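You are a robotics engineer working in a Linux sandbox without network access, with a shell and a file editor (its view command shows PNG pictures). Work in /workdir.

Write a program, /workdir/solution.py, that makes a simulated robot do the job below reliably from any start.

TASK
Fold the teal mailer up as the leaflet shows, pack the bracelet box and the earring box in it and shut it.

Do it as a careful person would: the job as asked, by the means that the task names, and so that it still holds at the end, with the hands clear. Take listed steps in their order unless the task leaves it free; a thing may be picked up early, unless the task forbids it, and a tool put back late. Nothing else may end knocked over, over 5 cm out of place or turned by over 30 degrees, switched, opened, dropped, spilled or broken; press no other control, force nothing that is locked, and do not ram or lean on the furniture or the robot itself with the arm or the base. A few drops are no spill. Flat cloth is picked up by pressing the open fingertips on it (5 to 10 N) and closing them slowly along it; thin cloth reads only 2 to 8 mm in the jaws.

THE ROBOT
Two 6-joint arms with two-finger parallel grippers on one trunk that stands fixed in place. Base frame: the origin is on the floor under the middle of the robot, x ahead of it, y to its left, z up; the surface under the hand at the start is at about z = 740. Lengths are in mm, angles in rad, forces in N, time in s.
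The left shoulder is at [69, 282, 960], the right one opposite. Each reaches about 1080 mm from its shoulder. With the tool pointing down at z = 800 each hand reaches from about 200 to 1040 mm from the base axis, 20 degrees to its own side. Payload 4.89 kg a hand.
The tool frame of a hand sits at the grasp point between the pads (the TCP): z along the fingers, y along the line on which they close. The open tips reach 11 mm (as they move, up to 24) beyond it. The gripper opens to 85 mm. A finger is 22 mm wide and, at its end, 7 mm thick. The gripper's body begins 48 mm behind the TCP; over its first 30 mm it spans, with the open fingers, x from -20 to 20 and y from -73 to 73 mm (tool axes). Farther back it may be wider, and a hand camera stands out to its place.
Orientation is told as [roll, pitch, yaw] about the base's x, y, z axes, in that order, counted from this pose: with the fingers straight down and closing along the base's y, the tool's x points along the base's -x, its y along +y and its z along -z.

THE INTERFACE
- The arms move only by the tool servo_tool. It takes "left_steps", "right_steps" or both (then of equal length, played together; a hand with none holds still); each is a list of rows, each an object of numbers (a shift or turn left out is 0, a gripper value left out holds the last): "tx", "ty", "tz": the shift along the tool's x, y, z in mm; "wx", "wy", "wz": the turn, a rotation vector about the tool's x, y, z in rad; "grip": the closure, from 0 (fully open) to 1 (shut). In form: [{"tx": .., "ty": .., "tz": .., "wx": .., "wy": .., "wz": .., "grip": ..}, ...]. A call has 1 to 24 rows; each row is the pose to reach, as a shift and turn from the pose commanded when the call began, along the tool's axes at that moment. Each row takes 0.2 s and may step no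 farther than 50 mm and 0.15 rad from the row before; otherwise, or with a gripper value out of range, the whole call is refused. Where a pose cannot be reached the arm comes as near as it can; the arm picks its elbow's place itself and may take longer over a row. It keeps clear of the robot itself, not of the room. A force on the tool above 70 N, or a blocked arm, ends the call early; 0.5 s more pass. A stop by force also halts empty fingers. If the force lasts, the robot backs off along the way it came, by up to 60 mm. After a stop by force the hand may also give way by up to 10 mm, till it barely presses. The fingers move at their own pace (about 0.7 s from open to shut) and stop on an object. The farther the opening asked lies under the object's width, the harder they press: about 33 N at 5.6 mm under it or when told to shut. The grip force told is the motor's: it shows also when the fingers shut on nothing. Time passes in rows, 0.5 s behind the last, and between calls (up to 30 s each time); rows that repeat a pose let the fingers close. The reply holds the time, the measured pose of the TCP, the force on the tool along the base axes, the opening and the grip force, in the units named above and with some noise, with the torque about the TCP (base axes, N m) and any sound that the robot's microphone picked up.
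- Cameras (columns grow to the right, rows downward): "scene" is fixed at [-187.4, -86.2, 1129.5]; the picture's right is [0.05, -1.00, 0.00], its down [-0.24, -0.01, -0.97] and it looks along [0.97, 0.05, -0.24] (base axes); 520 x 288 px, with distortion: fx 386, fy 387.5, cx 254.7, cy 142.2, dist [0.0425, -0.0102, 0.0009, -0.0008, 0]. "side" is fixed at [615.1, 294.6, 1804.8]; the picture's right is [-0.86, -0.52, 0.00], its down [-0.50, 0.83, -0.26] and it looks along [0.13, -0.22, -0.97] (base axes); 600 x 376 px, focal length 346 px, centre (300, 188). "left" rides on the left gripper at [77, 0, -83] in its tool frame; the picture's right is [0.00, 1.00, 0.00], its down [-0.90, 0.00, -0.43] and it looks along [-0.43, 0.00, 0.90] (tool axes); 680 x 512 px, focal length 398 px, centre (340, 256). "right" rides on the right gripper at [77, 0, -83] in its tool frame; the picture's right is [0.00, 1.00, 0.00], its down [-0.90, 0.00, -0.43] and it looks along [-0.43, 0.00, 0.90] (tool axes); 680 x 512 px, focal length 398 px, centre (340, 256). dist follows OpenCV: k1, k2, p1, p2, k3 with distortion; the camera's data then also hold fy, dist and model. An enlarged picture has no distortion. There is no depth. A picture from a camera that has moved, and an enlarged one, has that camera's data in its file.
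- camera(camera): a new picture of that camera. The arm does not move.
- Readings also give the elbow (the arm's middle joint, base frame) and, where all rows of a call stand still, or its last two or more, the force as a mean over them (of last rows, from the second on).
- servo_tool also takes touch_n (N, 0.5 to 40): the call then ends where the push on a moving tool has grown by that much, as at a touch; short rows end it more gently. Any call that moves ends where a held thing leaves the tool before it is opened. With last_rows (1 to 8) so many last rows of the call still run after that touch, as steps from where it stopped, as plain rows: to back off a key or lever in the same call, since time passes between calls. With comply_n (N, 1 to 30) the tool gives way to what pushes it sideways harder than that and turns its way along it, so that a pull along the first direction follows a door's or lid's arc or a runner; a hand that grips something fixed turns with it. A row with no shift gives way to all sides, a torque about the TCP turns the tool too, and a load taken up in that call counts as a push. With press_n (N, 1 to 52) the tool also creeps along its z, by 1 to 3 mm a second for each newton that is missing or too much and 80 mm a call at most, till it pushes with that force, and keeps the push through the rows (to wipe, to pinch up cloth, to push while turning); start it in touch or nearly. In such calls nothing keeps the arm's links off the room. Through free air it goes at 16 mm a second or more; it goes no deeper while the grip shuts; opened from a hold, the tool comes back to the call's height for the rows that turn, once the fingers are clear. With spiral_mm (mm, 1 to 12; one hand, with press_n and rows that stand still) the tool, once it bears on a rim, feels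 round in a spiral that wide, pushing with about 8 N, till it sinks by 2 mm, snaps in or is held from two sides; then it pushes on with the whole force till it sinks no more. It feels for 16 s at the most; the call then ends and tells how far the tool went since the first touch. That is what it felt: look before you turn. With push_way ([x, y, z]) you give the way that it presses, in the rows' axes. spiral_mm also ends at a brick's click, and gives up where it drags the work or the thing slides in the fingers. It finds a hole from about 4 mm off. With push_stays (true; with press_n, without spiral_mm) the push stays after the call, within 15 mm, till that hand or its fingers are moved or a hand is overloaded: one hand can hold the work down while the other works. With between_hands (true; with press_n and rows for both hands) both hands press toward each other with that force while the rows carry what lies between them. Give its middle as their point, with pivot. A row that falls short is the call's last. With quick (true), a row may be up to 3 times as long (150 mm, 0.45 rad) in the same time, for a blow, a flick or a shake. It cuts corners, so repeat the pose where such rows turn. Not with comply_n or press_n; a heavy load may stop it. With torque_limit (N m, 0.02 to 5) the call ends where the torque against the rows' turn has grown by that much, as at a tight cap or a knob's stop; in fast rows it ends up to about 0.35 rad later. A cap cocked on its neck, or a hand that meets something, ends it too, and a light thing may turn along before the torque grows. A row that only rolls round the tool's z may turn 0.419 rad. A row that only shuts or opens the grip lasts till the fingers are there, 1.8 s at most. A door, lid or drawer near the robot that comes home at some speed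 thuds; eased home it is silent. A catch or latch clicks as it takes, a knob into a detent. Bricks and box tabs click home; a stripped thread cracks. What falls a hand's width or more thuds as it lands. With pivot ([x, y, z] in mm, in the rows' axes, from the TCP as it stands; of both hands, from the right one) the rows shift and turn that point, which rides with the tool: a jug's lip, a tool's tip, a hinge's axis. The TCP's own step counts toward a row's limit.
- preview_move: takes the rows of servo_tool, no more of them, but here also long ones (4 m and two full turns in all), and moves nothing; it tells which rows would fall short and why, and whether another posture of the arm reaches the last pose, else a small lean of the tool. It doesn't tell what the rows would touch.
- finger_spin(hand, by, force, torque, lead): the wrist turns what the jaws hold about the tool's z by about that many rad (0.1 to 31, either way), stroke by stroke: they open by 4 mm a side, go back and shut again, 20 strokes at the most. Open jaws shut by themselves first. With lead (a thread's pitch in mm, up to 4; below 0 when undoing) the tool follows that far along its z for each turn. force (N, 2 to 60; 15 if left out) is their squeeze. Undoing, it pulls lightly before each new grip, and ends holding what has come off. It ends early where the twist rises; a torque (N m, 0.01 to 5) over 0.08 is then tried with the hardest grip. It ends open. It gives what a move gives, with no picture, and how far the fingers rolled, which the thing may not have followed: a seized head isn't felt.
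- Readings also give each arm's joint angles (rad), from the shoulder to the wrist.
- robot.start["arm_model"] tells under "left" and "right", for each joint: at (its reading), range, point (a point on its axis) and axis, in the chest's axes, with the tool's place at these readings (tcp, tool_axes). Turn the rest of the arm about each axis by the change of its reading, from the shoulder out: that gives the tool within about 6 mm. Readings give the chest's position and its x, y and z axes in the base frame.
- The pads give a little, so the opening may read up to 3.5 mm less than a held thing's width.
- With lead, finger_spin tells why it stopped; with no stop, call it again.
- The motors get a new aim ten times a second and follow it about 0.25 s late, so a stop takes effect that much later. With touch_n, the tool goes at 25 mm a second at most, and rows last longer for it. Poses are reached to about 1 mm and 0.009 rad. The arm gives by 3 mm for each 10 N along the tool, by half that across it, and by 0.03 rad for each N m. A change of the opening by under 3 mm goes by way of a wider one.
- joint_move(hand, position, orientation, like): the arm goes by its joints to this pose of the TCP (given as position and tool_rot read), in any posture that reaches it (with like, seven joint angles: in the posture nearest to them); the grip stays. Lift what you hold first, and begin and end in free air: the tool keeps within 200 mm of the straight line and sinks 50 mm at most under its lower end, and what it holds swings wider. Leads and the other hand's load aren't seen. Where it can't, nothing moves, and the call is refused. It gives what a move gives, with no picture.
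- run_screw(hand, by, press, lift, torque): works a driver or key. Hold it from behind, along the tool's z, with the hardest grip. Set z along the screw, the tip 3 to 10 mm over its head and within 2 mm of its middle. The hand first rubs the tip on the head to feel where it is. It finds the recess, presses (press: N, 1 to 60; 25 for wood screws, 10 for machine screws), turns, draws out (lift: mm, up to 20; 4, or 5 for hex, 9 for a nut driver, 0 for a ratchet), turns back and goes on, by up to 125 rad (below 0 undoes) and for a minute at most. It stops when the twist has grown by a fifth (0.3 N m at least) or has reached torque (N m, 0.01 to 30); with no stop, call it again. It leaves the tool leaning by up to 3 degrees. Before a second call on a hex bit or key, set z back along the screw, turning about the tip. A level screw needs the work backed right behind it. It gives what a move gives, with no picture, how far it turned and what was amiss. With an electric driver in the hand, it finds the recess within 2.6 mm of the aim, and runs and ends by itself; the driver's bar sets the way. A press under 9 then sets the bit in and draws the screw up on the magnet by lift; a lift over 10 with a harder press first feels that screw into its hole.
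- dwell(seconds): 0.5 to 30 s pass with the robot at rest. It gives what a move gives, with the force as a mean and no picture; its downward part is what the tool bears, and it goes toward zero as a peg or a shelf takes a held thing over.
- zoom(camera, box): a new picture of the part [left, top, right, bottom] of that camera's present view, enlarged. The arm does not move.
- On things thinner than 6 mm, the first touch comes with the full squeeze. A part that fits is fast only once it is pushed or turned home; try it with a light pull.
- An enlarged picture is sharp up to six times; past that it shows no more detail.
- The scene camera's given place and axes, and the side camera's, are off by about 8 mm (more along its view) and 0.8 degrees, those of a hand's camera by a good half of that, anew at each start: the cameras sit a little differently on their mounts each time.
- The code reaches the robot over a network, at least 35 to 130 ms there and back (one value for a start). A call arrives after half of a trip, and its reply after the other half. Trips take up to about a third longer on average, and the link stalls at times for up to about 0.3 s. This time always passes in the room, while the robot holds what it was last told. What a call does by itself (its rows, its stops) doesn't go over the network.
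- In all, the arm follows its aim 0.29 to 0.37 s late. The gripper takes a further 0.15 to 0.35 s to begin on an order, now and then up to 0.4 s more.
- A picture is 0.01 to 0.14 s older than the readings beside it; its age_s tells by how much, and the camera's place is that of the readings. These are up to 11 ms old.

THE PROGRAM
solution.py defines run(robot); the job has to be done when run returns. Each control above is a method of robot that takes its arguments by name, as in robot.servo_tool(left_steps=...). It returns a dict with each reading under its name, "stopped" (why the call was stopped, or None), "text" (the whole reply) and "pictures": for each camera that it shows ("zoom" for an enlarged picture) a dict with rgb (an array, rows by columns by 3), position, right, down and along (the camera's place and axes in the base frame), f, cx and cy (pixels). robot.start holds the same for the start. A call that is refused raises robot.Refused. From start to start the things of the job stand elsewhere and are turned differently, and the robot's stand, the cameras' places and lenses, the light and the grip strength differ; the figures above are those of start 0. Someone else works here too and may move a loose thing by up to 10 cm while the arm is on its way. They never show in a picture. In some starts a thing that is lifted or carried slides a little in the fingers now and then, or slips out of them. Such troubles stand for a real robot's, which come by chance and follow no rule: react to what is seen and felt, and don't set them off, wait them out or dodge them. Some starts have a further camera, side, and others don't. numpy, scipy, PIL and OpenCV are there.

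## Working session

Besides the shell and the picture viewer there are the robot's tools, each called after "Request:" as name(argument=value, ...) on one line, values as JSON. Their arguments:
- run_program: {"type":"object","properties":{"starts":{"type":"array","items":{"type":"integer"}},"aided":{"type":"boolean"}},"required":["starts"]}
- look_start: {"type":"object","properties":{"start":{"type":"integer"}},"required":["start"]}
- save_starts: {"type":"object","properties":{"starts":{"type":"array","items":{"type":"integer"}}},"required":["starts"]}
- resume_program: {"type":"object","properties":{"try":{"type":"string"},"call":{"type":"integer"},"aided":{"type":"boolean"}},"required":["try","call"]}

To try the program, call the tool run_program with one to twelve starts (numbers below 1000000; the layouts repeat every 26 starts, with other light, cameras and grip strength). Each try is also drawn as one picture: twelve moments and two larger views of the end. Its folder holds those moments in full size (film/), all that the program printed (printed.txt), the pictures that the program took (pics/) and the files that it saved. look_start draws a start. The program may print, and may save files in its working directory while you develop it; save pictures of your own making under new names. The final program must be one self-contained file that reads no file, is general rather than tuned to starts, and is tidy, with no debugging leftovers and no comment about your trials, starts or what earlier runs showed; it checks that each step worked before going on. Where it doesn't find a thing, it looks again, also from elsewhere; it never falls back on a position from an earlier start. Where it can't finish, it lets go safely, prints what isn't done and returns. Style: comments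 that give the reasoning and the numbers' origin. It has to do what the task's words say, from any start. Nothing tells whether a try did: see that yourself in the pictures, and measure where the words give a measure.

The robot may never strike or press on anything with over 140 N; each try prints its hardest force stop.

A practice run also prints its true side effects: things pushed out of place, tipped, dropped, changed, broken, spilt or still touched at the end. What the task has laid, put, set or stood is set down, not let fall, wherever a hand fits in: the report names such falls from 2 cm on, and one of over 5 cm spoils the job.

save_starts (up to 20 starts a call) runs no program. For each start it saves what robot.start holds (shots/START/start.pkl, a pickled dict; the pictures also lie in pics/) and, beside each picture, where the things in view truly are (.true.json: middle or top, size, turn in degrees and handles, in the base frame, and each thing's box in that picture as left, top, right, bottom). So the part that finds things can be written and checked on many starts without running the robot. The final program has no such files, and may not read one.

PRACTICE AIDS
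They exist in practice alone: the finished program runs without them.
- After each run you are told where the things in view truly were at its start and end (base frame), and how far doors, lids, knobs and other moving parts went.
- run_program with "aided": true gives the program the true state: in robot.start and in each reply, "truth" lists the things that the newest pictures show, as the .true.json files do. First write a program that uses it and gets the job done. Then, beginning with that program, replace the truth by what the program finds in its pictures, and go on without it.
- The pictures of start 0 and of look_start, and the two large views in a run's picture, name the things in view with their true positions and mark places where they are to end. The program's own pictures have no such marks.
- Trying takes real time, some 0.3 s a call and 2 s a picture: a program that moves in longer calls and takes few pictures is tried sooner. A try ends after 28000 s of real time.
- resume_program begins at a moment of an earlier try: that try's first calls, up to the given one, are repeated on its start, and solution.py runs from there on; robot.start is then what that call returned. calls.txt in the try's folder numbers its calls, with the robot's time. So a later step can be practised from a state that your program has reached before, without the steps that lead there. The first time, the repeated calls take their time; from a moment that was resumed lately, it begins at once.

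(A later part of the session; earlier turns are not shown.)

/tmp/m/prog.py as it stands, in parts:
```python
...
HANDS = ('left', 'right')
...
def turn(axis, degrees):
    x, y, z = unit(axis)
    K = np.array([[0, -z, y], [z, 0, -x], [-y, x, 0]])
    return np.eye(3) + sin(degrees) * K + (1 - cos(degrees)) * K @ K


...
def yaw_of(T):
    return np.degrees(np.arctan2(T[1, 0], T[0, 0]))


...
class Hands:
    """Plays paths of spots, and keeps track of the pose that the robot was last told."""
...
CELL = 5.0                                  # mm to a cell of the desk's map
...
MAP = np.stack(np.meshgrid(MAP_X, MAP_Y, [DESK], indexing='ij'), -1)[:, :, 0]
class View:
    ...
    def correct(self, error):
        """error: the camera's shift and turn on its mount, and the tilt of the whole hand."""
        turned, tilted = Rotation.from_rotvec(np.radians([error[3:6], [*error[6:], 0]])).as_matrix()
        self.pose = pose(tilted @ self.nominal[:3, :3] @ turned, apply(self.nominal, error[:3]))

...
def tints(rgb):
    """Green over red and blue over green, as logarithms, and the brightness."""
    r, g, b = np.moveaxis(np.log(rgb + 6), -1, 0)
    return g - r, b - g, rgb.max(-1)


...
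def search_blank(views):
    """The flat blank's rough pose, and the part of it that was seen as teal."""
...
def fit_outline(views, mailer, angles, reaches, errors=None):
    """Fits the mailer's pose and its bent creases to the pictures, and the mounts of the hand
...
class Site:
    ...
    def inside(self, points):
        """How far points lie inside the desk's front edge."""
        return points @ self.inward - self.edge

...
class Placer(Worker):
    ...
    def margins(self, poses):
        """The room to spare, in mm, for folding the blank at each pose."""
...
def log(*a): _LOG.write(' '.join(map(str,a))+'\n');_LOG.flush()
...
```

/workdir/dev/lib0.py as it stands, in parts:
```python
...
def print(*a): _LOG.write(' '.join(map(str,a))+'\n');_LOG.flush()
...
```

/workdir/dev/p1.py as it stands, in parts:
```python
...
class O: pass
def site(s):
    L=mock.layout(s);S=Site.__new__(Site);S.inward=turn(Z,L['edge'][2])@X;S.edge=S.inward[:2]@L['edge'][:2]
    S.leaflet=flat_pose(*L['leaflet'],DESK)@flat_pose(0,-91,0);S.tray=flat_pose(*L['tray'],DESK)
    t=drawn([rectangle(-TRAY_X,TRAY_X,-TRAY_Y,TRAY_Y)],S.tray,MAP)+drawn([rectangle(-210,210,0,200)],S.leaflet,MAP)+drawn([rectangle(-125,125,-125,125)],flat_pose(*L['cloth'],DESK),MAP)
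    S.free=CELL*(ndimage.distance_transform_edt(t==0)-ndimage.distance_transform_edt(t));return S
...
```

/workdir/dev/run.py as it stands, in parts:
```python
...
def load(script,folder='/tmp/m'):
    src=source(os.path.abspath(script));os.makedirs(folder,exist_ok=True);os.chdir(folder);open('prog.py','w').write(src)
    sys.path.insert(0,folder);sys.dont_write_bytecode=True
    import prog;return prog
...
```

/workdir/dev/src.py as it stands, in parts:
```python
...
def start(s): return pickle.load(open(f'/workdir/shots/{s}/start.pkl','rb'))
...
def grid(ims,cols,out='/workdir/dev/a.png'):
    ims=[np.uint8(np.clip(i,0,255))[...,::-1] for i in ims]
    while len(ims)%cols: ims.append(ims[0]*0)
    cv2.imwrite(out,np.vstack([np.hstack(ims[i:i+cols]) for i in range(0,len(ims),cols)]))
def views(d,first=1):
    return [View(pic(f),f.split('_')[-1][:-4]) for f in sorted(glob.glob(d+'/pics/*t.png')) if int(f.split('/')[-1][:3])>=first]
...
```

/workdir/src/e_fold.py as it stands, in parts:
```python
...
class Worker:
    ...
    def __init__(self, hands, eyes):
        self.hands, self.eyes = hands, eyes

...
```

```bash
cd /workdir; grep "70 N" runs/031*/log.txt | cut -c1-230; awk '/stage 5/{f=1} /stage 7/{f=0} f' runs/031_start46/log.txt | cut -c1-200 | grep -v "^\[.*\] bear" | head -70
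```

```text
runs/031_start11/log.txt:[113] roll_over 237.1s/497 L(-94.5,-1.5,17.5)w10.3F(10,2,-1) | teal(627,-204,741,-89,0) Li=110 Lt=69  stopped in row 1 (right hand): the force on the tool passed its limit at 70 N (the readings are from af
runs/031_start33/log.txt:[166] roll_over 330.8s/774 l6N R(95.0,-1.7,18.0)w9.4F(-14,-1,-1) | Ri=109 Rt=71  stopped in row 1 (left hand): the force on the tool passed its limit at 70 N (the readings are from after the stop); the com
runs/031_start35/log.txt:[127] roll_over 255.0s/537 L(-90.6,-0.6,18.1)w19.2F(8,0,-1) r5N | Li=87 Lt=81  stopped in row 1 (right hand): the force on the tool passed its limit at 70 N (the readings are from after the stop); the comm
runs/031_start36/log.txt:[127] roll_over 260.8s/556 L(-94.3,-1.5,17.7)w10.8F(8,0,-0) r9N | teal(606,-116,741,-92,0) Li=109 Lt=69  stopped in row 1 (right hand): the force on the tool passed its limit at 70 N (the readings are from
runs/031_start38/log.txt:[149] roll_over 321.0s/778 l3N R(94.8,0.6,15.9)w9.1F(-10,0,-1) | teal(645,-113,742,-103,0) Ri=108 Rt=73  stopped in row 1 (left hand): the force on the tool passed its limit at 70 N (the readings are from 
runs/031_start41/log.txt:[16] stand 20.4s/43 L(-163.2,-71.8,-0.1)F(-0,1,2) R(165.2,68.9,-0.1) |  stopped in row 3 (left hand): the force on the tool passed its limit at 70 N (the readings are from after the stop); the commanded po
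runs/031_start41/log.txt:[136] roll_over 275.9s/618 l9N R(93.3,0.5,16.0)w11.9F(-10,1,-1) | Ri=107 Rt=69  stopped in row 1 (left hand): the force on the tool passed its limit at 70 N (the readings are from after the stop); the comm
runs/031_start46/log.txt:[113] roll_over 230.8s/481 L(-93.9,-0.7,17.9)w11.4F(11,-0,-0) r4N | teal(599,-108,741,-94,0) Li=108 Lt=70 LFe=90  stopped in row 1 (right hand): the force on the tool passed its limit at 70 N (the readings
--- stage 5
[97] hold 192.3s/393 R(28.9,-4.6,6.4)F(1,4,34) | 
   look 0.97 moved 0.4 err(0.1,-0.1,0.1) 
[100] square_walls 199.1s/408 L(-94.8,50.1,68.5) r45N | F=88 
[101] square_walls 201.8s/414 L(-95.4,27.7,84.9) r44N | LBe=87 B=87 
[102] side_up 203.8s/418 L(-245.1,0.8,13.9) r44N | 
[103] lift_edge 205.7s/422 L(-244.1,0.3,1.3) r45N | 
[104] lift_edge 207.4s/426 L(-239.8,-0.3,-0.2)F(-14,1,2) r44N | 
[105] lift_edge 209.5s/431 L(-225.7,-0.4,39.9)F(-12,1,8) r44N | Li=27 Lt=14 
[106] lift_edge 210.6s/434 L(-243.4,-0.4,36.0) r45N | Li=9 Lt=0 
[107] side_up 213.3s/440 L(-204.3,0.6,41.0)F(-2,0,0) r44N | Li=50 Lt=13 Lo=3 
[108] side_up 217.5s/449 L(-244.2,-0.8,8.9) r46N | Li=22 Lt=1 Lo=0 
[109] side_up 223.0s/462 L(-112.4,-0.2,80.8)F(-1,1,0) r44N | Li=25 Lt=3 Lo=78 
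[112] roll_over 229.5s/477 L(-91.6,-1.2,15.8)w33.4F(10,-0,-2) r36N | Lo=89 Li=63 Lt=98 LBe=90 
[113] roll_over 230.8s/481 L(-93.9,-0.7,17.9)w11.4F(11,-0,-0) r4N | teal(599,-108,741,-94,0) Li=108 Lt=70 LFe=90  stopped in row 1 (right hand): the force on the tool passed its limit at 70 N (the rea
[114] roll_over 232.7s/486 L(-94.5,-1.9,17.0)w9.6F(-3,1,8) R(25.0,-7.6,7.9) | teal(599,-112,741,-94,0) Li=104 Lt=76 
[115] roll_over 233.8s/489 L(-94.7,-1.9,16.7)w9.6F(2,3,11) | Li=100 Lt=80  heard: click, click
[116] roll_over 236.6s/493 L(-97.5,-0.5,93.0)w23.3 | 
[117] look 240.1s/498 L(-127.9,-68.1,181.4) R(120.5,-66.0,179.4) | 
   look 0.98 moved 7.4 err(1.1,-1.2,0.5) 
--- stage 6
[120] hold 243.9s/509 L(-26.3,-9.6,6.2)F(-6,-2,29) | 
   look 1.00 moved 0.4 err(0.9,-1.0,0.6) 
[123] side_up 247.7s/520 l46N R(245.5,-0.1,11.2) | 
[124] lift_edge 249.6s/524 l46N R(242.9,0.6,0.4) | 
[125] lift_edge 251.3s/528 l45N R(240.5,-0.2,0.1)F(15,-3,0) | 
[126] lift_edge 253.4s/534 l44N R(225.1,-0.3,42.0)F(15,-3,11) | Ri=32 Rt=10 
[127] lift_edge 254.6s/537 l46N R(243.0,-0.3,37.5) | Ri=12 Rt=0 
[128] side_up 257.3s/544 l45N R(203.6,-0.4,40.5)F(3,0,0) | Ri=51 Rt=13 Ro=4 
[129] side_up 261.5s/555 l44N R(245.1,0.5,8.4) | Ri=22 Rt=1 Ro=0 
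[130] side_up 267.2s/572 l45N R(109.9,-0.8,80.7)F(1,0,0) | Ri=25 Rt=3 Ro=80 
[132] roll_over 272.7s/586 l36N R(91.4,-0.2,15.9)w34.0F(-10,-1,0) | Ro=89 Ri=63 Rt=98 RBe=90 
[133] roll_over 275.2s/594 l36N R(94.7,-0.1,17.6)w9.2F(-2,-2,6) | teal(599,-115,741,-94,0) Ri=108 Rt=72 
[134] roll_over 276.3s/597 l36N R(94.4,0.3,16.1)w9.2F(8,-1,11) | Ri=101 Rt=80 RFe=90  heard: click, click
[135] roll_over 278.4s/602 l35N R(94.3,-1.5,96.1)w23.9 | 
[136] look 282.1s/608 L(-121.7,-68.1,179.6) R(124.9,-64.6,180.5) | 
   look 0.98 moved 1.5 err(0.0,-0.6,0.4) 
```

```bash
cd /workdir; grep -c "70 N" runs/02[6-9]*/log.txt | tr '\n' ' '; echo; grep -h "70 N" runs/02[6-9]*/log.txt | cut -c1-130; grep -h "70 N" runs/031_start35/log.txt; ls runs/031_start35; cat runs/031_start35/printed.txt | tail -5; echo; for d in runs/031*; do echo $d; grep -E "\] (hold|bear)" $d/log.txt | grep -E "[LR]\(-?(8[0-9]|7[0-9]|9[0-4])\.[0-9],-" | grep "hold" | cut -c1-150; done
```

```text
runs/026_start11/log.txt:0 runs/027_start11/log.txt:0 runs/027_start14/log.txt:2 runs/027_start2/log.txt:2 runs/027_start25/log.txt:0 runs/027_start9/log.txt:0 runs/028_start11/log.txt:0 runs/028_start14/log.txt:4 runs/028_start2/log.txt:0 runs/028_start25/log.txt:0 runs/029_start11/log.txt:0 runs/029_start14/log.txt:1 runs/029_start26/log.txt:0 runs/029_start27/log.txt:1 runs/029_start29/log.txt:0 runs/029_start30/log.txt:1 runs/029_start31/log.txt:1 runs/029_start32/log.txt:2 runs/029_start33/log.txt:1 runs/029_start34/log.txt:0 runs/029_start36/log.txt:0 runs/029_start38/log.txt:0 
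[18] stand 27.4s/61 L(-165.5,-73.5,-0.2)F(1,-1,2) R(163.3,69.8,-0.2)F(2,-1,4) | teal(599,-89,742,-155,0)  stopped in row 5 (right 
EXC Failed('a move was stopped (stopped in row 5 (right hand): the force on the tool passed its limit at 70 N (the readings are fr
[112] roll_over 231.7s/517 L(-87.9,-3.6,16.7)w23.3F(9,-1,4) r4N | Li=72 Lt=92  stopped in row 3 (right hand): the force on the too
EXC Failed('a move was stopped (stopped in row 3 (right hand): the force on the tool passed its limit at 70 N (the readings are fr
[18] stand 27.2s/74 L(-166.0,-69.8,0.1)F(1,-1,3) R(164.2,67.3,-0.2)F(-1,-1,2) | teal(598,-88,742,-160,0)  stopped in row 3 (right 
[19] stand 29.4s/82 L(-166.3,-69.2,-0.3) R(163.2,69.4,-0.2) | teal(591,-83,741,-150,0)  stopped in row 9 (right hand): the force o
[20] stand 32.0s/92 L(-166.1,-69.6,0.3) R(162.6,70.6,-0.2) | teal(583,-82,742,-135,0)  stopped in row 11 (right hand): the force o
EXC Failed('a move was stopped in row 11 (right hand): the force on the tool passed its limit at 70 N (the readings are from after
[18] stand 28.8s/72 L(-168.0,-69.6,0.1) R(164.3,67.4,-0.2)F(-1,-0,1) | teal(595,-88,742,-148,0)  stopped in row 8 (right hand): th
[133] roll_over 274.5s/574 l7N R(93.9,-1.5,16.6)w10.3F(-10,1,2) | Ri=109 Rt=69  stopped in row 3 (left hand): the force on the too
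[132] roll_over 267.3s/564 R(95.1,-1.7,16.8)w10.4F(-7,1,-1) | teal(440,238,741,-96,0) Ri=109 Rt=69  stopped in row 3 (left hand): 
[30] stand 50.6s/103 L(-163.9,72.8,-0.1) R(162.5,-70.9,0.7)F(-1,1,1) | teal(550,-172,742,-124,0)  stopped in row 24 (right hand): 
[105] square_walls 199.2s/408 L(-58.6,-74.8,48.9) r6N | teal(635,-228,741,-90,0) F=91  stopped in row 15 (right hand): the force o
[139] roll_over 274.9s/564 R(94.8,2.0,51.4)w24.0F(0,-2,1) |  stopped in row 3 (left hand): the force on the tool passed its limit 
[180] roll_over 358.4s/798 l7N R(95.3,-1.3,16.8)w9.1F(-7,2,-0) | teal(638,-117,741,-102,0) Ri=109 Rt=71  stopped in row 3 (left ha
[127] roll_over 255.0s/537 L(-90.6,-0.6,18.1)w19.2F(8,0,-1) r5N | Li=87 Lt=81  stopped in row 1 (right hand): the force on the tool passed its limit at 70 N (the readings are from after the stop); the commanded pose is now the measured one
calls.txt
film
film.png
items.txt
log.txt
looks.txt
pics
printed.txt
solution.py
state1.txt
state10.txt
state11.txt
state12.txt
state13.txt
state14.txt
state2.txt
state3.txt
state4.txt
state5.txt
state6.txt
state7.txt
state8.txt
state9.txt

runs/031_start11
[141] hold 292.5s/639 R(86.1,-15.4,68.7)F(-1,-3,33) | teal(626,-205,743,-89,1) Rt=95 Ri=86 
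runs/031_start33
[174] hold 342.8s/804 R(84.6,-16.4,68.8)F(-1,-2,32) | Rt=94 Ri=86 
[232] hold 463.2s/1140 R(84.0,-16.0,68.9)F(-0,-0,32) | 
[242] hold 484.0s/1195 L(-84.3,-16.6,68.9)F(-1,-0,35) | Lt=94 Li=86 B=85 
runs/031_start35
[180] hold 352.0s/783 R(83.3,-14.0,68.9)F(-1,1,28) | Rt=94 Ri=86 
[237] hold 471.7s/1109 R(82.6,-15.8,68.6)F(-1,-1,27) | 
[247] hold 492.5s/1161 L(-82.4,-15.3,68.9)F(2,-1,35) | Lt=94 Li=86 
runs/031_start36
[156] hold 317.7s/703 R(84.3,-15.9,69.0)F(-1,-2,29) | Rt=91 Ri=89 
[229] hold 468.2s/1136 R(84.2,-15.9,68.9)F(-1,-1,30) | 
[239] hold 489.5s/1190 L(-85.4,-14.8,69.3)F(1,-2,35) | Lt=85 Li=95 B=87 
runs/031_start38
[159] hold 337.9s/821 R(82.8,-16.1,68.6)F(-1,-2,27) | Rt=94 Ri=86 
[217] hold 462.5s/1174 R(82.6,-15.1,68.9)F(-1,1,25) | 
[228] hold 486.7s/1239 L(-83.4,-15.4,68.8)F(2,-1,34) | Lt=95 Li=86 B=85 
runs/031_start39
[153] hold 311.8s/722 R(84.6,-17.7,68.8)F(0,-2,34) | Rt=95 Ri=86 
[200] hold 407.5s/997 R(85.6,-16.2,68.9)F(-2,-3,36) | teal(548,-272,744,-92,2) brac(585,-268,755,-92,2) earr(532,-259,756,0,2) Rt=95 
[211] hold 429.6s/1057 L(-84.4,-15.6,68.9)F(1,-1,32) | Lt=95 Li=86 B=85 
runs/031_start41
[144] hold 288.6s/648 R(83.2,-15.0,68.7)F(-1,-0,32) | Rt=94 Ri=86 
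[180] hold 361.0s/870 R(83.7,-17.0,69.0)F(1,-2,31) | 
[190] hold 382.7s/928 L(-82.8,-16.8,68.7)F(1,-2,25) | Lt=95 Li=86 B=85 
runs/031_start42
runs/031_start43
[141] hold 301.5s/694 R(83.0,-18.2,68.6)F(-1,-2,30) | Rt=95 Ri=86 
[197] hold 425.4s/1061 R(83.2,-16.5,68.8)F(-0,1,33) | 
[207] hold 446.3s/1117 L(-86.1,-16.1,69.4)F(-0,0,33) | B=85 
runs/031_start44
[178] hold 339.9s/757 R(83.9,-16.4,68.9)F(-0,-0,32) | Rt=94 Ri=86 
[224] hold 433.9s/1017 R(83.8,-16.5,68.8)F(1,-3,32) | 
[234] hold 453.6s/1067 L(-85.9,-12.6,69.7)F(0,-2,34) | lid=-8 
runs/031_start45
runs/031_start46
[139] hold 285.5s/616 R(84.4,-16.1,68.5)F(-1,-3,30) | Rt=95 Ri=85 
[205] hold 421.8s/1020 R(86.1,-14.6,69.1)F(-1,-2,31) | 
[215] hold 442.0s/1074 L(-75.6,-19.7,55.2) | teal(592,-109,741,-97,0) brac(626,-105,752,-96,0) earr(570,-96,752,-96,0) Lt=93 Li=87 B=85 
[223] hold 451.9s/1097 L(-75.0,-20.3,55.8) | teal(589,-98,741,-99,0) brac(623,-96,752,-98,0) earr(567,-85,752,-98,0) 
[231] hold 461.7s/1119 L(-74.6,-19.7,54.6) | teal(584,-86,741,-102,0) brac(619,-88,752,-101,0) earr(563,-75,752,-100,0) 
```

```bash
cd /workdir; cat src/c_vision.py; cat dev/p1.py dev/p4.py
```

```text
# ----------------------------------------------------------------------------
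# Pictures. Colours are told by the ratios of their channels, which hardly
# change with the light.
# ----------------------------------------------------------------------------
CELL = 5.0                                  # mm to a cell of the desk's map
MAP_X, MAP_Y = np.arange(0, 1400, CELL), np.arange(-900, 1050, CELL)
MAP = np.stack(np.meshgrid(MAP_X, MAP_Y, [DESK], indexing='ij'), -1)[:, :, 0]


class View:
    def __init__(self, picture, hand=None, error=np.zeros(8)):
        self.hand, self.rgb = hand, np.ascontiguousarray(picture['rgb'], np.float32)
        u, _, v = np.linalg.svd(np.c_[picture['right'], picture['down'], picture['along']])
        self.nominal = pose(u @ v, picture['position'])
        self.focal = np.array([picture['f'], picture.get('fy', picture['f'])])
        self.centre = np.array([picture['cx'], picture['cy']]) - 0.5
        self.correct(error)

    def correct(self, error):
        """error: the camera's shift and turn on its mount, and the tilt of the whole hand."""
        turned, tilted = Rotation.from_rotvec(np.radians([error[3:6], [*error[6:], 0]])).as_matrix()
        self.pose = pose(tilted @ self.nominal[:3, :3] @ turned, apply(self.nominal, error[:3]))

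    def pixels(self, points):
        p = apply(inverse(self.pose), points)
        return self.centre + self.focal * p[..., :2] / np.maximum(p[..., 2:], 1e-3)

    def depth(self, points):
        return (points - self.pose[:3, 3]) @ self.pose[:3, 2]

    def shows(self, pixels, margin=2):
        return ((pixels > margin) & (pixels < np.array(self.rgb.shape[1::-1]) - 1 - margin)).all(-1)

    def at(self, pixels, image=None):
        """The colours at a 2-D array of pixels; black outside the picture."""
        return cv2.remap(self.rgb if image is None else image,
                         np.clip(pixels, -9, 9999).astype(np.float32), None, cv2.INTER_LINEAR)


def tints(rgb):
    """Green over red and blue over green, as logarithms, and the brightness."""
    r, g, b = np.moveaxis(np.log(rgb + 6), -1, 0)
    return g - r, b - g, rgb.max(-1)


def is_teal(rgb):
    green, blue, bright = tints(rgb)
    return (green > 0.22) & (blue < 0.3 * green) & (bright > 20)


def is_brown(rgb):
    green, blue, bright = tints(rgb)
    return (green < -0.08) & (blue < -0.1) & (green + blue < -0.35) & (bright > 60)


def rectangle(left, right, front, back):
    return np.array([(right, front, 0), (right, back, 0), (left, back, 0), (left, front, 0)], float)


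def drawn(outlines, T, grid):
    """1 in the cells of a map that lie within the outlines, when these are placed at T."""
    image, cell = np.zeros(grid.shape[:2], np.float32), grid[1, 0, 0] - grid[0, 0, 0]
    for outline in outlines:
        corners = (apply(T, outline) - grid[0, 0])[:, 1::-1] / cell
        cv2.fillPoly(image, [np.int32(corners * 16)], 1, shift=4)
    return image


def search(grid, layers, yaws):
    """Slides outlines over maps. Each layer is (map, outlines); the result is the pose at which
    the outlines cover the greatest sum of their maps, and that sum in mm2."""
    cell = grid[1, 0, 0] - grid[0, 0, 0]
    n = int(max(np.linalg.norm(o, axis=1).max() for _, outlines in layers for o in outlines) / cell) + 1
    near = np.stack(np.meshgrid(*[np.arange(-n, n + 1) * cell] * 2, [0], indexing='ij'), -1)[:, :, 0]
    best = (-np.inf,)
    for yaw in yaws:
        score = sum(cv2.filter2D(np.float32(values), -1, drawn(outlines, flat_pose(0, 0, yaw), near),
                                 borderType=cv2.BORDER_CONSTANT) for values, outlines in layers)
        i = np.unravel_index(score.argmax(), score.shape)
        best = max(best, (score[i], *grid[i][:2], yaw))
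    return flat_pose(*best[1:], DESK), best[0] * cell ** 2


def search_blank(views):
    """The flat blank's rough pose, and the part of it that was seen as teal."""
    grid = MAP[::2, ::2]
    seen = [view.at(view.pixels(grid)) for view in views]
    votes = sum(is_teal(rgb) * 1.0 - is_brown(rgb) for rgb in seen).clip(-1, 1)
    blank, area = search(grid, [(votes, BLANK)], range(0, 360, 4))
    return blank, area / sum(cv2.contourArea(np.float32(outline[:, :2])) for outline in BLANK)


def edge_points(outline, spacing):
    """Points along an outline that runs anticlockwise, and the outward direction at each."""
    points, outward = [], []
    for a, b in zip(outline, np.roll(outline, -1, 0)):
        count = max(1, int(np.linalg.norm(b - a) / spacing))
        points += [a + (b - a) * (k + 0.5) / count for k in range(count)]
        outward += [np.cross(unit(b - a), Z)] * count
    return np.array(points), np.array(outward)


EDGES = {name: edge_points(panel[3], 5) for name, panel in PANELS.items()}


def faces_toward(view, mailer, angles):
    """For each panel, the motion that takes its outline to the face that the camera sees."""
    faces = {}
    for name, T in fold(angles).items():
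        if name:
            T = mailer @ T
            faces[name] = shifted(T, MID * T[:3, 2] * np.sign(apply(inverse(T), view.pose[:3, 3])[2]))
    return faces


def silhouette(view, faces):
    mask = np.zeros(view.rgb.shape[:2], np.uint8)
    for name, T in faces.items():
        points = apply(T, np.r_[PANELS[name][3], EDGES[name][0]])
        points = points[view.depth(points) > 15]
        if len(points):
            cv2.fillConvexPoly(mask, cv2.convexHull(np.int32(view.pixels(points) * 8)), 1, shift=3)
    return mask


def match_outline(view, mailer, angles, reach):
    """Looks for the end of the teal within reach (mm) of the expected outline. For each point
    of the outline in view: its panel, its place, the direction across the line of sight in
    which it was searched, and how far out the edge was found (nan if not)."""
    faces = faces_toward(view, mailer, angles)
    names, points, normals = [], [], []
    for name, T in faces.items():
        p, outward = apply(T, EDGES[name][0]), EDGES[name][1] @ T[:3, :3].T
        sight = unit(p - view.pose[:3, 3])
        facing = sight @ T[:3, 2]
        normal = unit(np.cross(np.cross(T[:3, 2], outward), sight)) * np.sign(facing)[:, None]
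        keep = (np.abs(facing) > 0.2) & (view.depth(p) > 40) & view.shows(view.pixels(p), 8)
        names, points, normals = names + [name] * keep.sum(), points + [p[keep]], normals + [normal[keep]]
    names, points, normals = np.array(names), np.concatenate(points), np.concatenate(normals)
    if not len(names):
        return names, points, normals, np.zeros(0)
    pixel = view.depth(points) / view.focal[0]
    offsets = np.maximum(pixel, reach / 16)[:, None] * np.arange(-20, 21)
    lines = view.pixels(points[:, None] + offsets[..., None] * normals[:, None])
    covered = view.at(lines, silhouette(view, faces))
    rgb = view.at(lines)
    # The black grippers hide the outline in places; their edges do not count.
    teal, lit = is_teal(rgb), rgb.max(-1) > 65
    keep = covered[:, 16:18].all(1) & ~covered[:, 22:26].any(1) & (teal | lit)[:, [15, 25]].all(1)
    drop = -np.gradient(rgb[..., 1] - rgb[..., 0], axis=1).clip(None, 0)
    edge = np.roll(teal, 3, 1) & np.roll(lit & ~teal, -3, 1) & (np.abs(offsets) <= reach)
    best = (drop * edge * (1.3 - np.abs(offsets) / reach)).argmax(1)
    weight = drop ** 2 * (np.abs(np.arange(41) - best[:, None]) <= 2) + 1e-9
    found = np.where(edge.any(1), (weight * offsets).sum(1) / weight.sum(1), np.nan)
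    return names[keep], points[keep], normals[keep], found[keep]


def hangs_on(name, crease):
    return name is not None and (name == crease or hangs_on(PANELS[name][0], crease))


def fit_outline(views, mailer, angles, reaches, errors=None):
    """Fits the mailer's pose and its bent creases to the pictures, and the mounts of the hand
    cameras too if they are given. The last result is the part of the outline that fits."""
    creases, expected, angles = list(angles), np.array(list(angles.values()), float), dict(angles)
    first = 3 + len(creases)
    spread = np.r_[30, 30, 10, [10] * len(creases), [4, 4, 9, 0.5, 0.5, 0.5, 0.2, 0.2] * 2 * bool(errors)]
    total, degree = np.zeros(len(spread)), np.radians(1)
    for reach in reaches:
        rows, misses, noise, placed = [], [], [], fold(angles)
        for view in views:
            names, points, normals, found = match_outline(view, mailer, angles, reach)
            J = np.zeros((len(found), len(spread)))
            J[:, :2], J[:, 2] = normals[:, :2], degree * np.cross(points - mailer[:3, 3], normals)[:, 2]
            for k, crease in enumerate(creases):
                T, (_, point, axis, _) = mailer @ placed[crease], PANELS[crease]
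                moves = np.isin(names, [name for name in PANELS if hangs_on(name, crease)])
                J[:, 3 + k] = degree * moves * (np.cross(points - apply(T, point), normals) @ T[:3, :3] @ axis)
            if errors:
                k, R = first + 8 * HANDS.index(view.hand), view.pose[:3, :3]
                lever = degree * np.cross(points - view.pose[:3, 3], normals)
                J[:, k:k + 8] = -np.c_[normals @ R, lever @ R, lever[:, :2]]
            rows, misses = rows + [J], misses + [found]
        J, misses = np.concatenate(rows), np.concatenate(misses)
        J, miss, step = J[np.isfinite(misses)], misses[np.isfinite(misses)], 0 * total
        for scale in reach / np.array([1, 2, 4, 6]):
            # Points on one edge share their errors, so each counts as if it were 2 mm off.
            weighted = J.T / (1 + ((miss - J @ step) / scale) ** 2) ** 2 / max(2, reach / 2) ** 2
            step = np.linalg.solve(weighted @ J + np.diag(spread ** -2.0), weighted @ miss - total / spread ** 2)
        total += step
        mailer = flat_pose(*(mailer[:2, 3] + step[:2]), yaw_of(mailer) + step[2], DESK)
        angles = dict(zip(creases, expected + total[3:first]))
        if errors:
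            errors.update(zip(HANDS, total[first:].reshape(2, 8)))
            for view in views:
                view.correct(errors[view.hand])
    return mailer, angles, (np.abs(miss - J @ step) < 2).sum() / max(len(misses), 40)


def guesses(views, mailer, angles):
    """Where a mailer that has been pushed away may be: for each turn, the shift that puts
    the most of it on teal."""
    placed = fold(angles)
    points = np.concatenate([apply(placed[name], 0.85 * EDGES[name][0][::5] + 0.15 * panel[3].mean(0))
                             for name, panel in PANELS.items()])
    shifts = np.mgrid[-120:121:12, -120:121:12, :1].reshape(3, -1).T
    found = []
    for yaw in range(-45, 46, 9):
        turned = mailer @ flat_pose(0, 0, yaw)
        seen = [view.at(view.pixels(apply(turned, points) + shifts[:, None])) for view in views]
        score = sum(is_teal(rgb).sum(1) - 3 * is_brown(rgb).sum(1) for rgb in seen)
        found.append((score.max(), yaw, shifted(turned, shifts[score.argmax()])))
    return [T for *_, T in sorted(found)[-4:]]


def scan_crease(views, mailer, angles, crease):
    """The outline fit only finds a crease near its expected angle. This tries all angles, and
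    gives the one whose silhouette covers the most teal and the least else."""
    tried = np.r_[angles[crease], -30:71:10]
    _, _, _, outline = PANELS[crease]
    scores = -400.0 * (tried != angles[crease])     # in mm2; a flap that sticks out shows as 1500
    for view in views:
        votes = np.where(is_teal(view.rgb), 1.0, -1.0 * (view.rgb.max(-1) > 65))
        middle = apply(mailer @ fold(angles)[crease], outline.mean(0))
        pixel = np.linalg.norm(middle - view.pose[:3, 3]) / view.focal[0]
        for k, angle in enumerate(tried):
            covered = silhouette(view, faces_toward(view, mailer, {**angles, crease: angle}))
            scores[k] += votes[covered > 0].sum() * pixel ** 2
    return tried[scores.argmax()]
from src import *
import mock
R=pickle.load(open('/tmp/m/rec.pkl','rb'))
class O: pass
def site(s):
    L=mock.layout(s);S=Site.__new__(Site);S.inward=turn(Z,L['edge'][2])@X;S.edge=S.inward[:2]@L['edge'][:2]
    S.leaflet=flat_pose(*L['leaflet'],DESK)@flat_pose(0,-91,0);S.tray=flat_pose(*L['tray'],DESK)
    t=drawn([rectangle(-TRAY_X,TRAY_X,-TRAY_Y,TRAY_Y)],S.tray,MAP)+drawn([rectangle(-210,210,0,200)],S.leaflet,MAP)+drawn([rectangle(-125,125,-125,125)],flat_pose(*L['cloth'],DESK),MAP)
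    S.free=CELL*(ndimage.distance_transform_edt(t==0)-ndimage.distance_transform_edt(t));return S
if __name__=='__main__':
  for s in range(26):
    r=O();r.start=start(s);H=Hands(r);E=O();E.mailer=trueM(s);S=site(s);P=Placer(H,E,S);t0=time.time()
    try:
        m,y=P.work_place();G=level_poses([m],[y]);T={h:G[0]@R[h] for h in HANDS}
        full=[f(h).min() for h in HANDS for f in(lambda h:H.arms[h].margin(T[h])+10,lambda h:S.off_leaflet(H.arms[h].balls(T[h])))]+[H.apart(T).min()]
        print(s,np.int32([*G[0][:2,3],y]),end=' ')
        ro=P.route(m,y);c=S.room(spread_out(ro,RIM_POINTS)).min(1);print('room',int(c[0]),int(c.min()),end=' ')
        while len(ro)>1:
            c,n=P.best_cage(ro);E.mailer=ro[n-1];ro=P.route(m,y) if n<61 else [];print(''.join('LR'[a>0]+b[0] for a,b,_ in c.values()),n,end=' ')
    except Failed as e: print(s,e,end='')
    print(round(time.time()-t0,1))
from p1 import *
import os
def setup(s):
    r=O();r.start=start(s);H=Hands(r);E=O();E.mailer=trueM(s);S=site(s)
    f=f'/tmp/m/wp{s}.npy'
    if not os.path.exists(f): m,y=Placer(H,E,S).work_place();np.save(f,level_poses([m],[y])[0])
    E.mailer=np.load(f);return H,E,S,Packer(H,E,S)
def item(s,n): t=truth(s)[n];return flat_pose(*t['centre'][:2],t['yaw'],744)
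if __name__=='__main__':
  for s in range(26):
    H,E,S,P=setup(s)
    print(s,np.int32([*E.mailer[:2,3],yaw_of(E.mailer)]),'in',np.int32(S.inside(apply(E.mailer,(-170,-5,0)))),end=' ')
    for n in ITEMS:
        I=item(s,n);T,w=P.choose_grip(n,I);print(np.int32(P.local(I)[:2,3]),w if w is None or any(w) else '',end=' ')
        if w and any(w[:2]):
            try: print(np.int32(P.stage(n,T,w)[:2,3]),end=' ')
            except Failed: print('NOSTAGE',end=' ')
    print()
```

```bash
cd /workdir/dev; cat > e1.py <<'E'
from p1 import *
def mk(d,n=6):
    V=views(d)[:n];M0,q=search_blank(V[:6]);er={h:np.zeros(8) for h in HANDS}
    M,a,q2=fit_outline(V[:6],M0,{},(30,20,10,5,3,3),er)
    for v in V: v.correct(er[v.hand])
    S=Site.__new__(Site)
    try: S.__init__(V,M)
    except Failed as e: print(e)
    return S,M,V
if __name__=='__main__':
  ims=[]
  for s,n in((45,18),(42,6)):
    S,M,V=mk(f'/workdir/runs/031_start{s}',n);T=site(s%26)
    print(s,T.inward*100,T.edge,getattr(S,'inward',0)*100,getattr(S,'edge',0),M[:2,3],yaw_of(M))
    im=S.rgb.copy();im[np.abs(T.inside(MAP))<1]=(255,0,0);ims.append(cv2.resize(im[::-1,::-1],None,fx=2,fy=2))
    if s==42:
        print(S.tray[:2,3],T.tray[:2,3],S.leaflet[:2,3],T.leaflet[:2,3],yaw_of(S.leaflet),yaw_of(T.leaflet))
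        r=O();r.start=start(s%26);H=Hands(r);E=O();E.mailer=M
        for Q in(S,T):
            P=Placer(H,E,Q);G=np.load('/tmp/m/wp16.npy');print(P.margins(G[None]).ravel())
  grid(ims,2)
E
python e1.py
```

```text
the desk's edge was not found
45 [ 70.7 -70.7   0. ] 372.9423060054994 0 0 [ 626.7 -139.4] 166.43718039984572
42 [ 70.7 -70.7   0. ] 348.60833876639794 [ 70.7 -70.7   0. ] 353.9645178594588 [ 566.5 -188.6] -90.30825396133034
[795.  80.] [791.9  79.2] [ 805. -420.] [ 790. -440.] -150.0 -153.0
[  5.   19.2  64.3 336.9  43.2  20.6   1.   72.5]
[ 10.3  17.5  64.3 350.8  40.9  20.6   4.7  83.1]
```

View /workdir/dev/a.png

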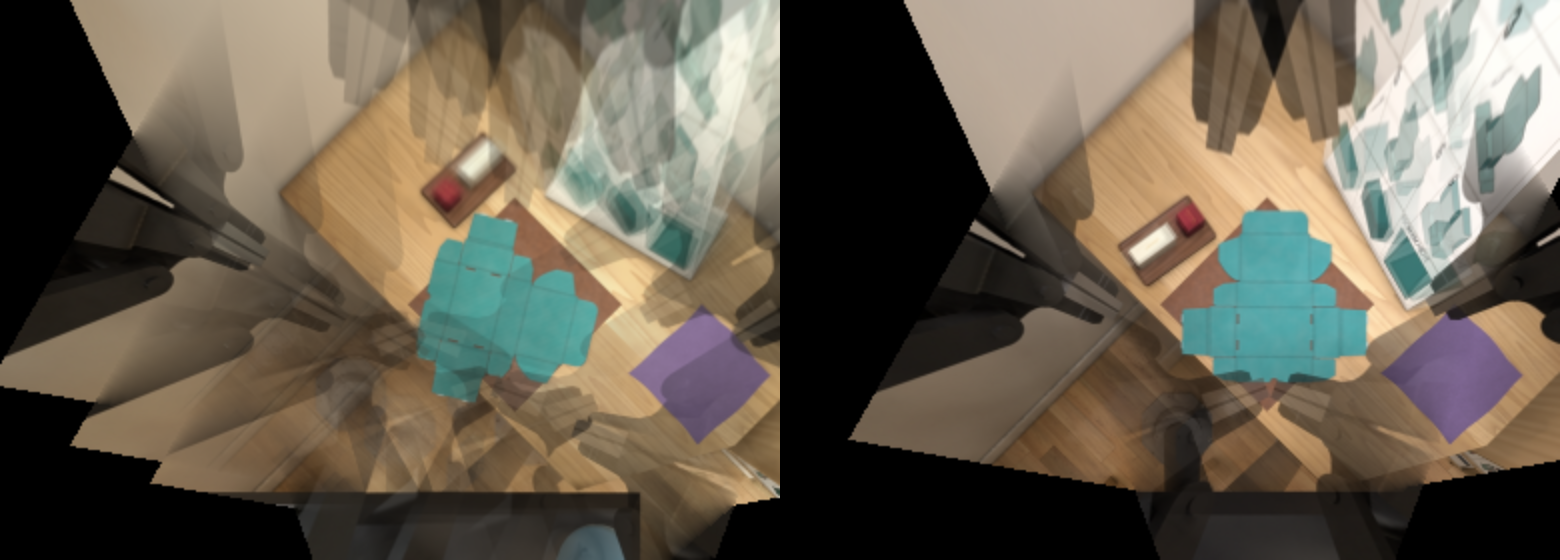

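```bash
cd /workdir/dev; sed -i 's/    V=views(d)\[:n\];M0/    V=views(d)[:n];[cv2.fillPoly(v.rgb,[np.int32(np.multiply(FINGERS,v.rgb.shape[1::-1]))],0) for v in V];M0/; s/((45,18),(42,6))/((45,6),(42,6))/' e1.py; python e1.py; ls -d ../runs/02[2-9]* ../runs/031* | tr '\n' ' '
```

```text
the desk's edge was not found
45 [ 70.7 -70.7   0. ] 372.9423060054994 0 0 [ 626.7 -139.4] 166.42998832345495
42 [ 70.7 -70.7   0. ] 348.60833876639794 [ 71.9 -69.5   0. ] 355.91014285874434 [ 566.7 -188.6] -90.31543944581021
[795.  80.] [791.9  79.2] [ 810. -415.] [ 790. -440.] -152.0 -153.0
[  8.5  19.2  64.3 337.7  43.2  20.6  -4.7  72.5]
[ 10.3  17.5  64.3 350.8  40.9  20.6   4.7  83.1]
../runs/022_start0 ../runs/022_start10 ../runs/022_start17 ../runs/022_start2 ../runs/022_start23 ../runs/022_start25 ../runs/022_start5 ../runs/022_start6 ../runs/022_start7 ../runs/022_start9 ../runs/023_start14 ../runs/023_start2 ../runs/023_start25 ../runs/023_start9 ../runs/024_start11 ../runs/024_start2 ../runs/024_start25 ../runs/025_start11 ../runs/026_start11 ../runs/027_start11 ../runs/027_start14 ../runs/027_start2 ../runs/027_start25 ../runs/027_start9 ../runs/028_start11 ../runs/028_start14 ../runs/028_start2 ../runs/028_start25 ../runs/029_start11 ../runs/029_start14 ../runs/029_start26 ../runs/029_start27 ../runs/029_start29 ../runs/029_start30 ../runs/029_start31 ../runs/029_start32 ../runs/029_start33 ../runs/029_start34 ../runs/029_start36 ../runs/029_start38 ../runs/031_start11 ../runs/031_start33 ../runs/031_start35 ../runs/031_start36 ../runs/031_start38 ../runs/031_start39 ../runs/031_start41 ../runs/031_start42 ../runs/031_start43 ../runs/031_start44 ../runs/031_start45 ../runs/031_start46 
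```

View /workdir/dev/a.png

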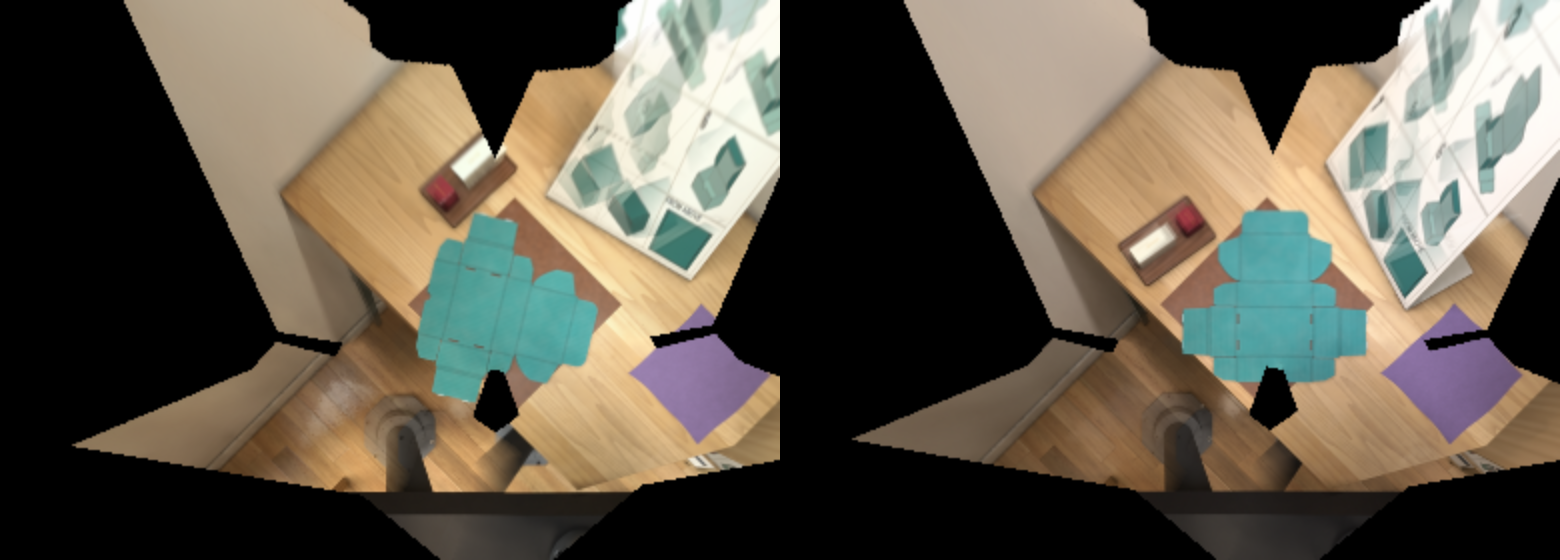

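```bash
cd /workdir/dev; cat > e2.py <<'E'
from e1 import *
import os
D={}
for d in sorted(glob.glob('/workdir/runs/0*')):
    if int(d.split('/')[-1][:3]) in(22,27,29) or int(d.split('/')[-1][:3])>=31: 
        if len(glob.glob(d+'/pics/*t.png'))>=8 and (not os.path.exists(d+'/log.txt') or not open(d+'/log.txt').read(12).startswith('--- stage') or open(d+'/log.txt').read(12).startswith('--- stage 0')): D[int(d.split('start')[-1])]=d
def cached(s):
    f=f'/tmp/m/site{s}.pkl'
    if not os.path.exists(f):
        S,M,V=mk(D[s]);pickle.dump(({k:getattr(S,k) for k in('rgb','seen','middle','covered')},M),open(f,'wb'))
    d,M=pickle.load(open(f,'rb'));S=Site.__new__(Site);S.__dict__=d;return S,M
if __name__=='__main__':
  for s in sorted(D,key=lambda s:s%26):
    S,M=cached(s);T=site(s%26)
    green, blue, _ = tints(S.rgb)
    wooden = ndimage.binary_erosion((green + blue < -0.25) & (S.rgb[..., 0] > 50), iterations=2)
    out=[]
    for mode in(0,1):
      level = np.where(wooden if mode==0 else ndimage.binary_erosion(S.seen&~S.covered,iterations=2), np.log(S.rgb[..., 0] + 6), np.nan);c=[]
      for bearing in np.arange(-80, 80, 0.5):
        inward = turn(Z, bearing) @ X
        depths = np.arange(250,M[:3,3]@inward-30,CELL)
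        if len(depths)<3: continue
        lines = (S.middle + (depths - S.middle @ inward)[:, None, None] * inward + np.arange(-500, 500, 10)[:, None] * np.cross(Z, inward))
        values = ndimage.map_coordinates(level, np.moveaxis((lines - MAP[0, 0])[..., :2] / CELL, -1, 0), order=1, cval=np.nan)
        score = np.nan_to_num(values[2:] - values[:-2]).clip(-0.2, 0.2).mean(1) / 0.2
        c+=[(a,bearing,b) for a,b in zip(score,depths[1:])]
      c=np.array(c);tb=np.degrees(np.arctan2(T.inward[1],T.inward[0]));good=(abs(c[:,1]-tb)<4)&(abs(c[:,2]-T.edge)<40);b=c[c[:,0].argmax()]
      out+=[f'{c[good,0].max():.2f} vs {c[~good,0].max():.2f} d({b[1]-tb:.1f},{b[2]-T.edge:.0f})']
    print(s,s%26,f'{tb:.0f} {T.edge:.0f}',f'{T.inside(M[:3,3]):.0f}',*out,sep=' | ')
E
time python e2.py
```

```text
0 | 0 | -45 297 | 210 | 0.88 vs 0.29 d(0.0,3) | 0.87 vs 0.31 d(0.0,-2)
26 | 0 | -45 297 | 210 | 0.82 vs 0.28 d(0.0,3) | 0.96 vs 0.32 d(0.0,-2)
27 | 1 | -45 344 | 172 | 0.48 vs 0.27 d(0.0,6) | 0.65 vs 0.34 d(0.0,6)
2 | 2 | 0 306 | 219 | 0.55 vs 0.37 d(0.0,-6) | 0.73 vs 0.34 d(0.0,-6)
29 | 3 | 0 351 | 137 | 0.61 vs 0.34 d(0.5,4) | 0.60 vs 0.31 d(0.5,4)
30 | 4 | 0 302 | 216 | 0.44 vs 0.25 d(0.0,-2) | 0.75 vs 0.27 d(0.0,-2)
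5 | 5 | -45 345 | 245 | 0.81 vs 0.26 d(0.0,5) | 0.79 vs 0.29 d(0.0,5)
31 | 5 | -45 345 | 243 | 0.63 vs 0.26 d(0.5,5) | 0.81 vs 0.27 d(0.0,-0)
6 | 6 | -45 447 | 248 | 0.83 vs 0.26 d(0.5,3) | 0.93 vs 0.31 d(0.5,3)
32 | 6 | -45 447 | 249 | 0.78 vs 0.32 d(0.0,3) | 0.84 vs 0.33 d(0.0,3)
7 | 7 | -45 400 | 262 | 0.89 vs 0.25 d(0.0,0) | 0.91 vs 0.34 d(0.0,0)
33 | 7 | -45 400 | 262 | 0.84 vs 0.30 d(0.0,5) | 0.94 vs 0.35 d(0.0,5)
34 | 8 | -45 346 | 172 | 0.66 vs 0.32 d(0.0,4) | 0.77 vs 0.37 d(0.0,4)
9 | 9 | -45 409 | 193 | 0.41 vs 0.28 d(0.5,-4) | 0.66 vs 0.35 d(0.5,-4)
35 | 9 | -45 409 | 194 | 0.42 vs 0.32 d(0.0,-4) | 0.65 vs 0.36 d(0.5,-4)
10 | 10 | -45 350 | 242 | 0.88 vs 0.31 d(0.5,0) | 0.81 vs 0.32 d(0.0,0)
36 | 10 | -45 350 | 242 | 0.82 vs 0.28 d(0.0,-5) | 0.86 vs 0.29 d(0.0,-5)
11 | 11 | -45 398 | 204 | 0.72 vs 0.28 d(0.5,2) | 0.74 vs 0.29 d(0.5,2)
38 | 12 | -45 400 | 160 | 0.74 vs 0.35 d(0.5,5) | 0.89 vs 0.32 d(0.5,-0)
39 | 13 | -45 405 | 229 | 0.50 vs 0.26 d(0.0,-5) | 0.66 vs 0.28 d(0.0,-5)
14 | 14 | -45 303 | 217 | 0.66 vs 0.24 d(0.5,-3) | 0.71 vs 0.33 d(0.5,-3)
41 | 15 | 0 349 | 207 | 0.53 vs 0.31 d(0.5,6) | 0.73 vs 0.39 d(-0.5,1)
42 | 16 | -45 349 | 185 | 0.51 vs 0.27 d(0.5,6) | 0.61 vs 0.32 d(0.5,6)
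17 | 17 | -45 298 | 193 | 0.61 vs 0.28 d(-0.5,-3) | 0.63 vs 0.33 d(0.0,-3)
43 | 17 | -45 298 | 193 | 0.40 vs 0.22 d(-0.5,-3) | 0.57 vs 0.30 d(-0.5,-3)
44 | 18 | -45 302 | 226 | 0.82 vs 0.25 d(0.0,-2) | 0.90 vs 0.31 d(0.0,-2)
the desk's edge was not found
45 | 19 | -45 373 | 169 | 0.38 vs 0.38 d(0.5,37) | 0.48 vs 0.42 d(-1.0,17)
46 | 20 | -45 355 | 199 | 0.77 vs 0.26 d(0.0,-5) | 0.89 vs 0.29 d(0.0,-5)
23 | 23 | -45 352 | 224 | 0.96 vs 0.26 d(-0.5,-7) | 0.97 vs 0.26 d(0.0,-2)
25 | 25 | -45 306 | 258 | 0.77 vs 0.25 d(0.5,-1) | 0.92 vs 0.33 d(0.5,-1)
real	1m21.179s
user	1m13.901s
sys	0m2.648s
```

```bash
cd /workdir/dev; python - <<'E'
import re
t=open('e2.py').read()
t=t.replace("for mode in(0,1):","if s%26==19: T.edge=407\n    for mode in(1,2):").replace("        score = np.nan_to_num(values[2:] - values[:-2])","        W=ndimage.map_coordinates(wooden*1.,np.moveaxis((lines - MAP[0, 0])[..., :2] / CELL, -1, 0), order=1)[2:] if mode==2 else 1\n        score = np.nan_to_num((values[2:] - values[:-2])*W)").replace("np.arange(-80, 80, 0.5)","np.arange(-80, 80, 1)").replace("> 50), iterations=2)","> 50), iterations=1)")
open('e2.py','w').write(t)
E
python e2.py | sort -t'|' -k5 | head -12; grep -n "def layout" -A14 mock.py | cut -c1-250
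```

```text
45 | 19 | -45 407 | 135 | 0.48 vs 0.26 d(-1.0,-17) | 0.43 vs 0.31 d(0.0,-12)
43 | 17 | -45 298 | 193 | 0.56 vs 0.27 d(0.0,-3) | 0.57 vs 0.26 d(0.0,-3)
42 | 16 | -45 349 | 185 | 0.60 vs 0.30 d(1.0,6) | 0.60 vs 0.30 d(0.0,1)
29 | 3 | 0 351 | 137 | 0.60 vs 0.31 d(0.0,-1) | 0.60 vs 0.31 d(0.0,-1)
17 | 17 | -45 298 | 193 | 0.63 vs 0.29 d(0.0,-3) | 0.61 vs 0.29 d(0.0,-3)
27 | 1 | -45 344 | 172 | 0.65 vs 0.31 d(0.0,6) | 0.65 vs 0.31 d(0.0,6)
9 | 9 | -45 409 | 193 | 0.65 vs 0.32 d(1.0,-4) | 0.64 vs 0.33 d(1.0,-4)
35 | 9 | -45 409 | 194 | 0.65 vs 0.34 d(0.0,-9) | 0.64 vs 0.33 d(0.0,-9)
39 | 13 | -45 405 | 229 | 0.66 vs 0.28 d(0.0,-5) | 0.65 vs 0.28 d(0.0,-5)
14 | 14 | -45 303 | 217 | 0.71 vs 0.33 d(1.0,2) | 0.72 vs 0.33 d(0.0,-3)
11 | 11 | -45 398 | 204 | 0.72 vs 0.27 d(0.0,2) | 0.72 vs 0.27 d(0.0,2)
2 | 2 | 0 306 | 219 | 0.73 vs 0.34 d(0.0,-6) | 0.73 vs 0.38 d(0.0,-6)
15:def layout(s):
16-    T={}
17-    for f in glob.glob(f'/workdir/shots/{s%26}/pics/*.true.json'):
18-        for t in json.load(open(f))['things']: T[t['name']]=t
19-    d=pickle.load(open(f'/workdir/shots/{s%26}/start.pkl','rb'))
20-    L=dict(start=d)
21-    for k,n in(('mailer','teal mailer'),('bracelet','bracelet box'),('earring','earring box')): L[k]=(*T[n]['centre'][:2],T[n]['yaw'])
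22-    b,e=np.array(L['bracelet'][:2]),np.array(L['earring'][:2])
23-    L['tray']=(*(b+(e-b)*.364),L['earring'][2])
24-    try: L.update(json.load(open('/workdir/dev/layouts.json'))[str(s%26)])
25-    except Exception: L.update(edge=(0,0,0),leaflet=(3000,0,0),cloth=(3000,0,0))
26-    return L
27-def build(L,mu):
28-    A=[];rgb='0.2 0.6 0.55 1'
29-    def body(n):
```

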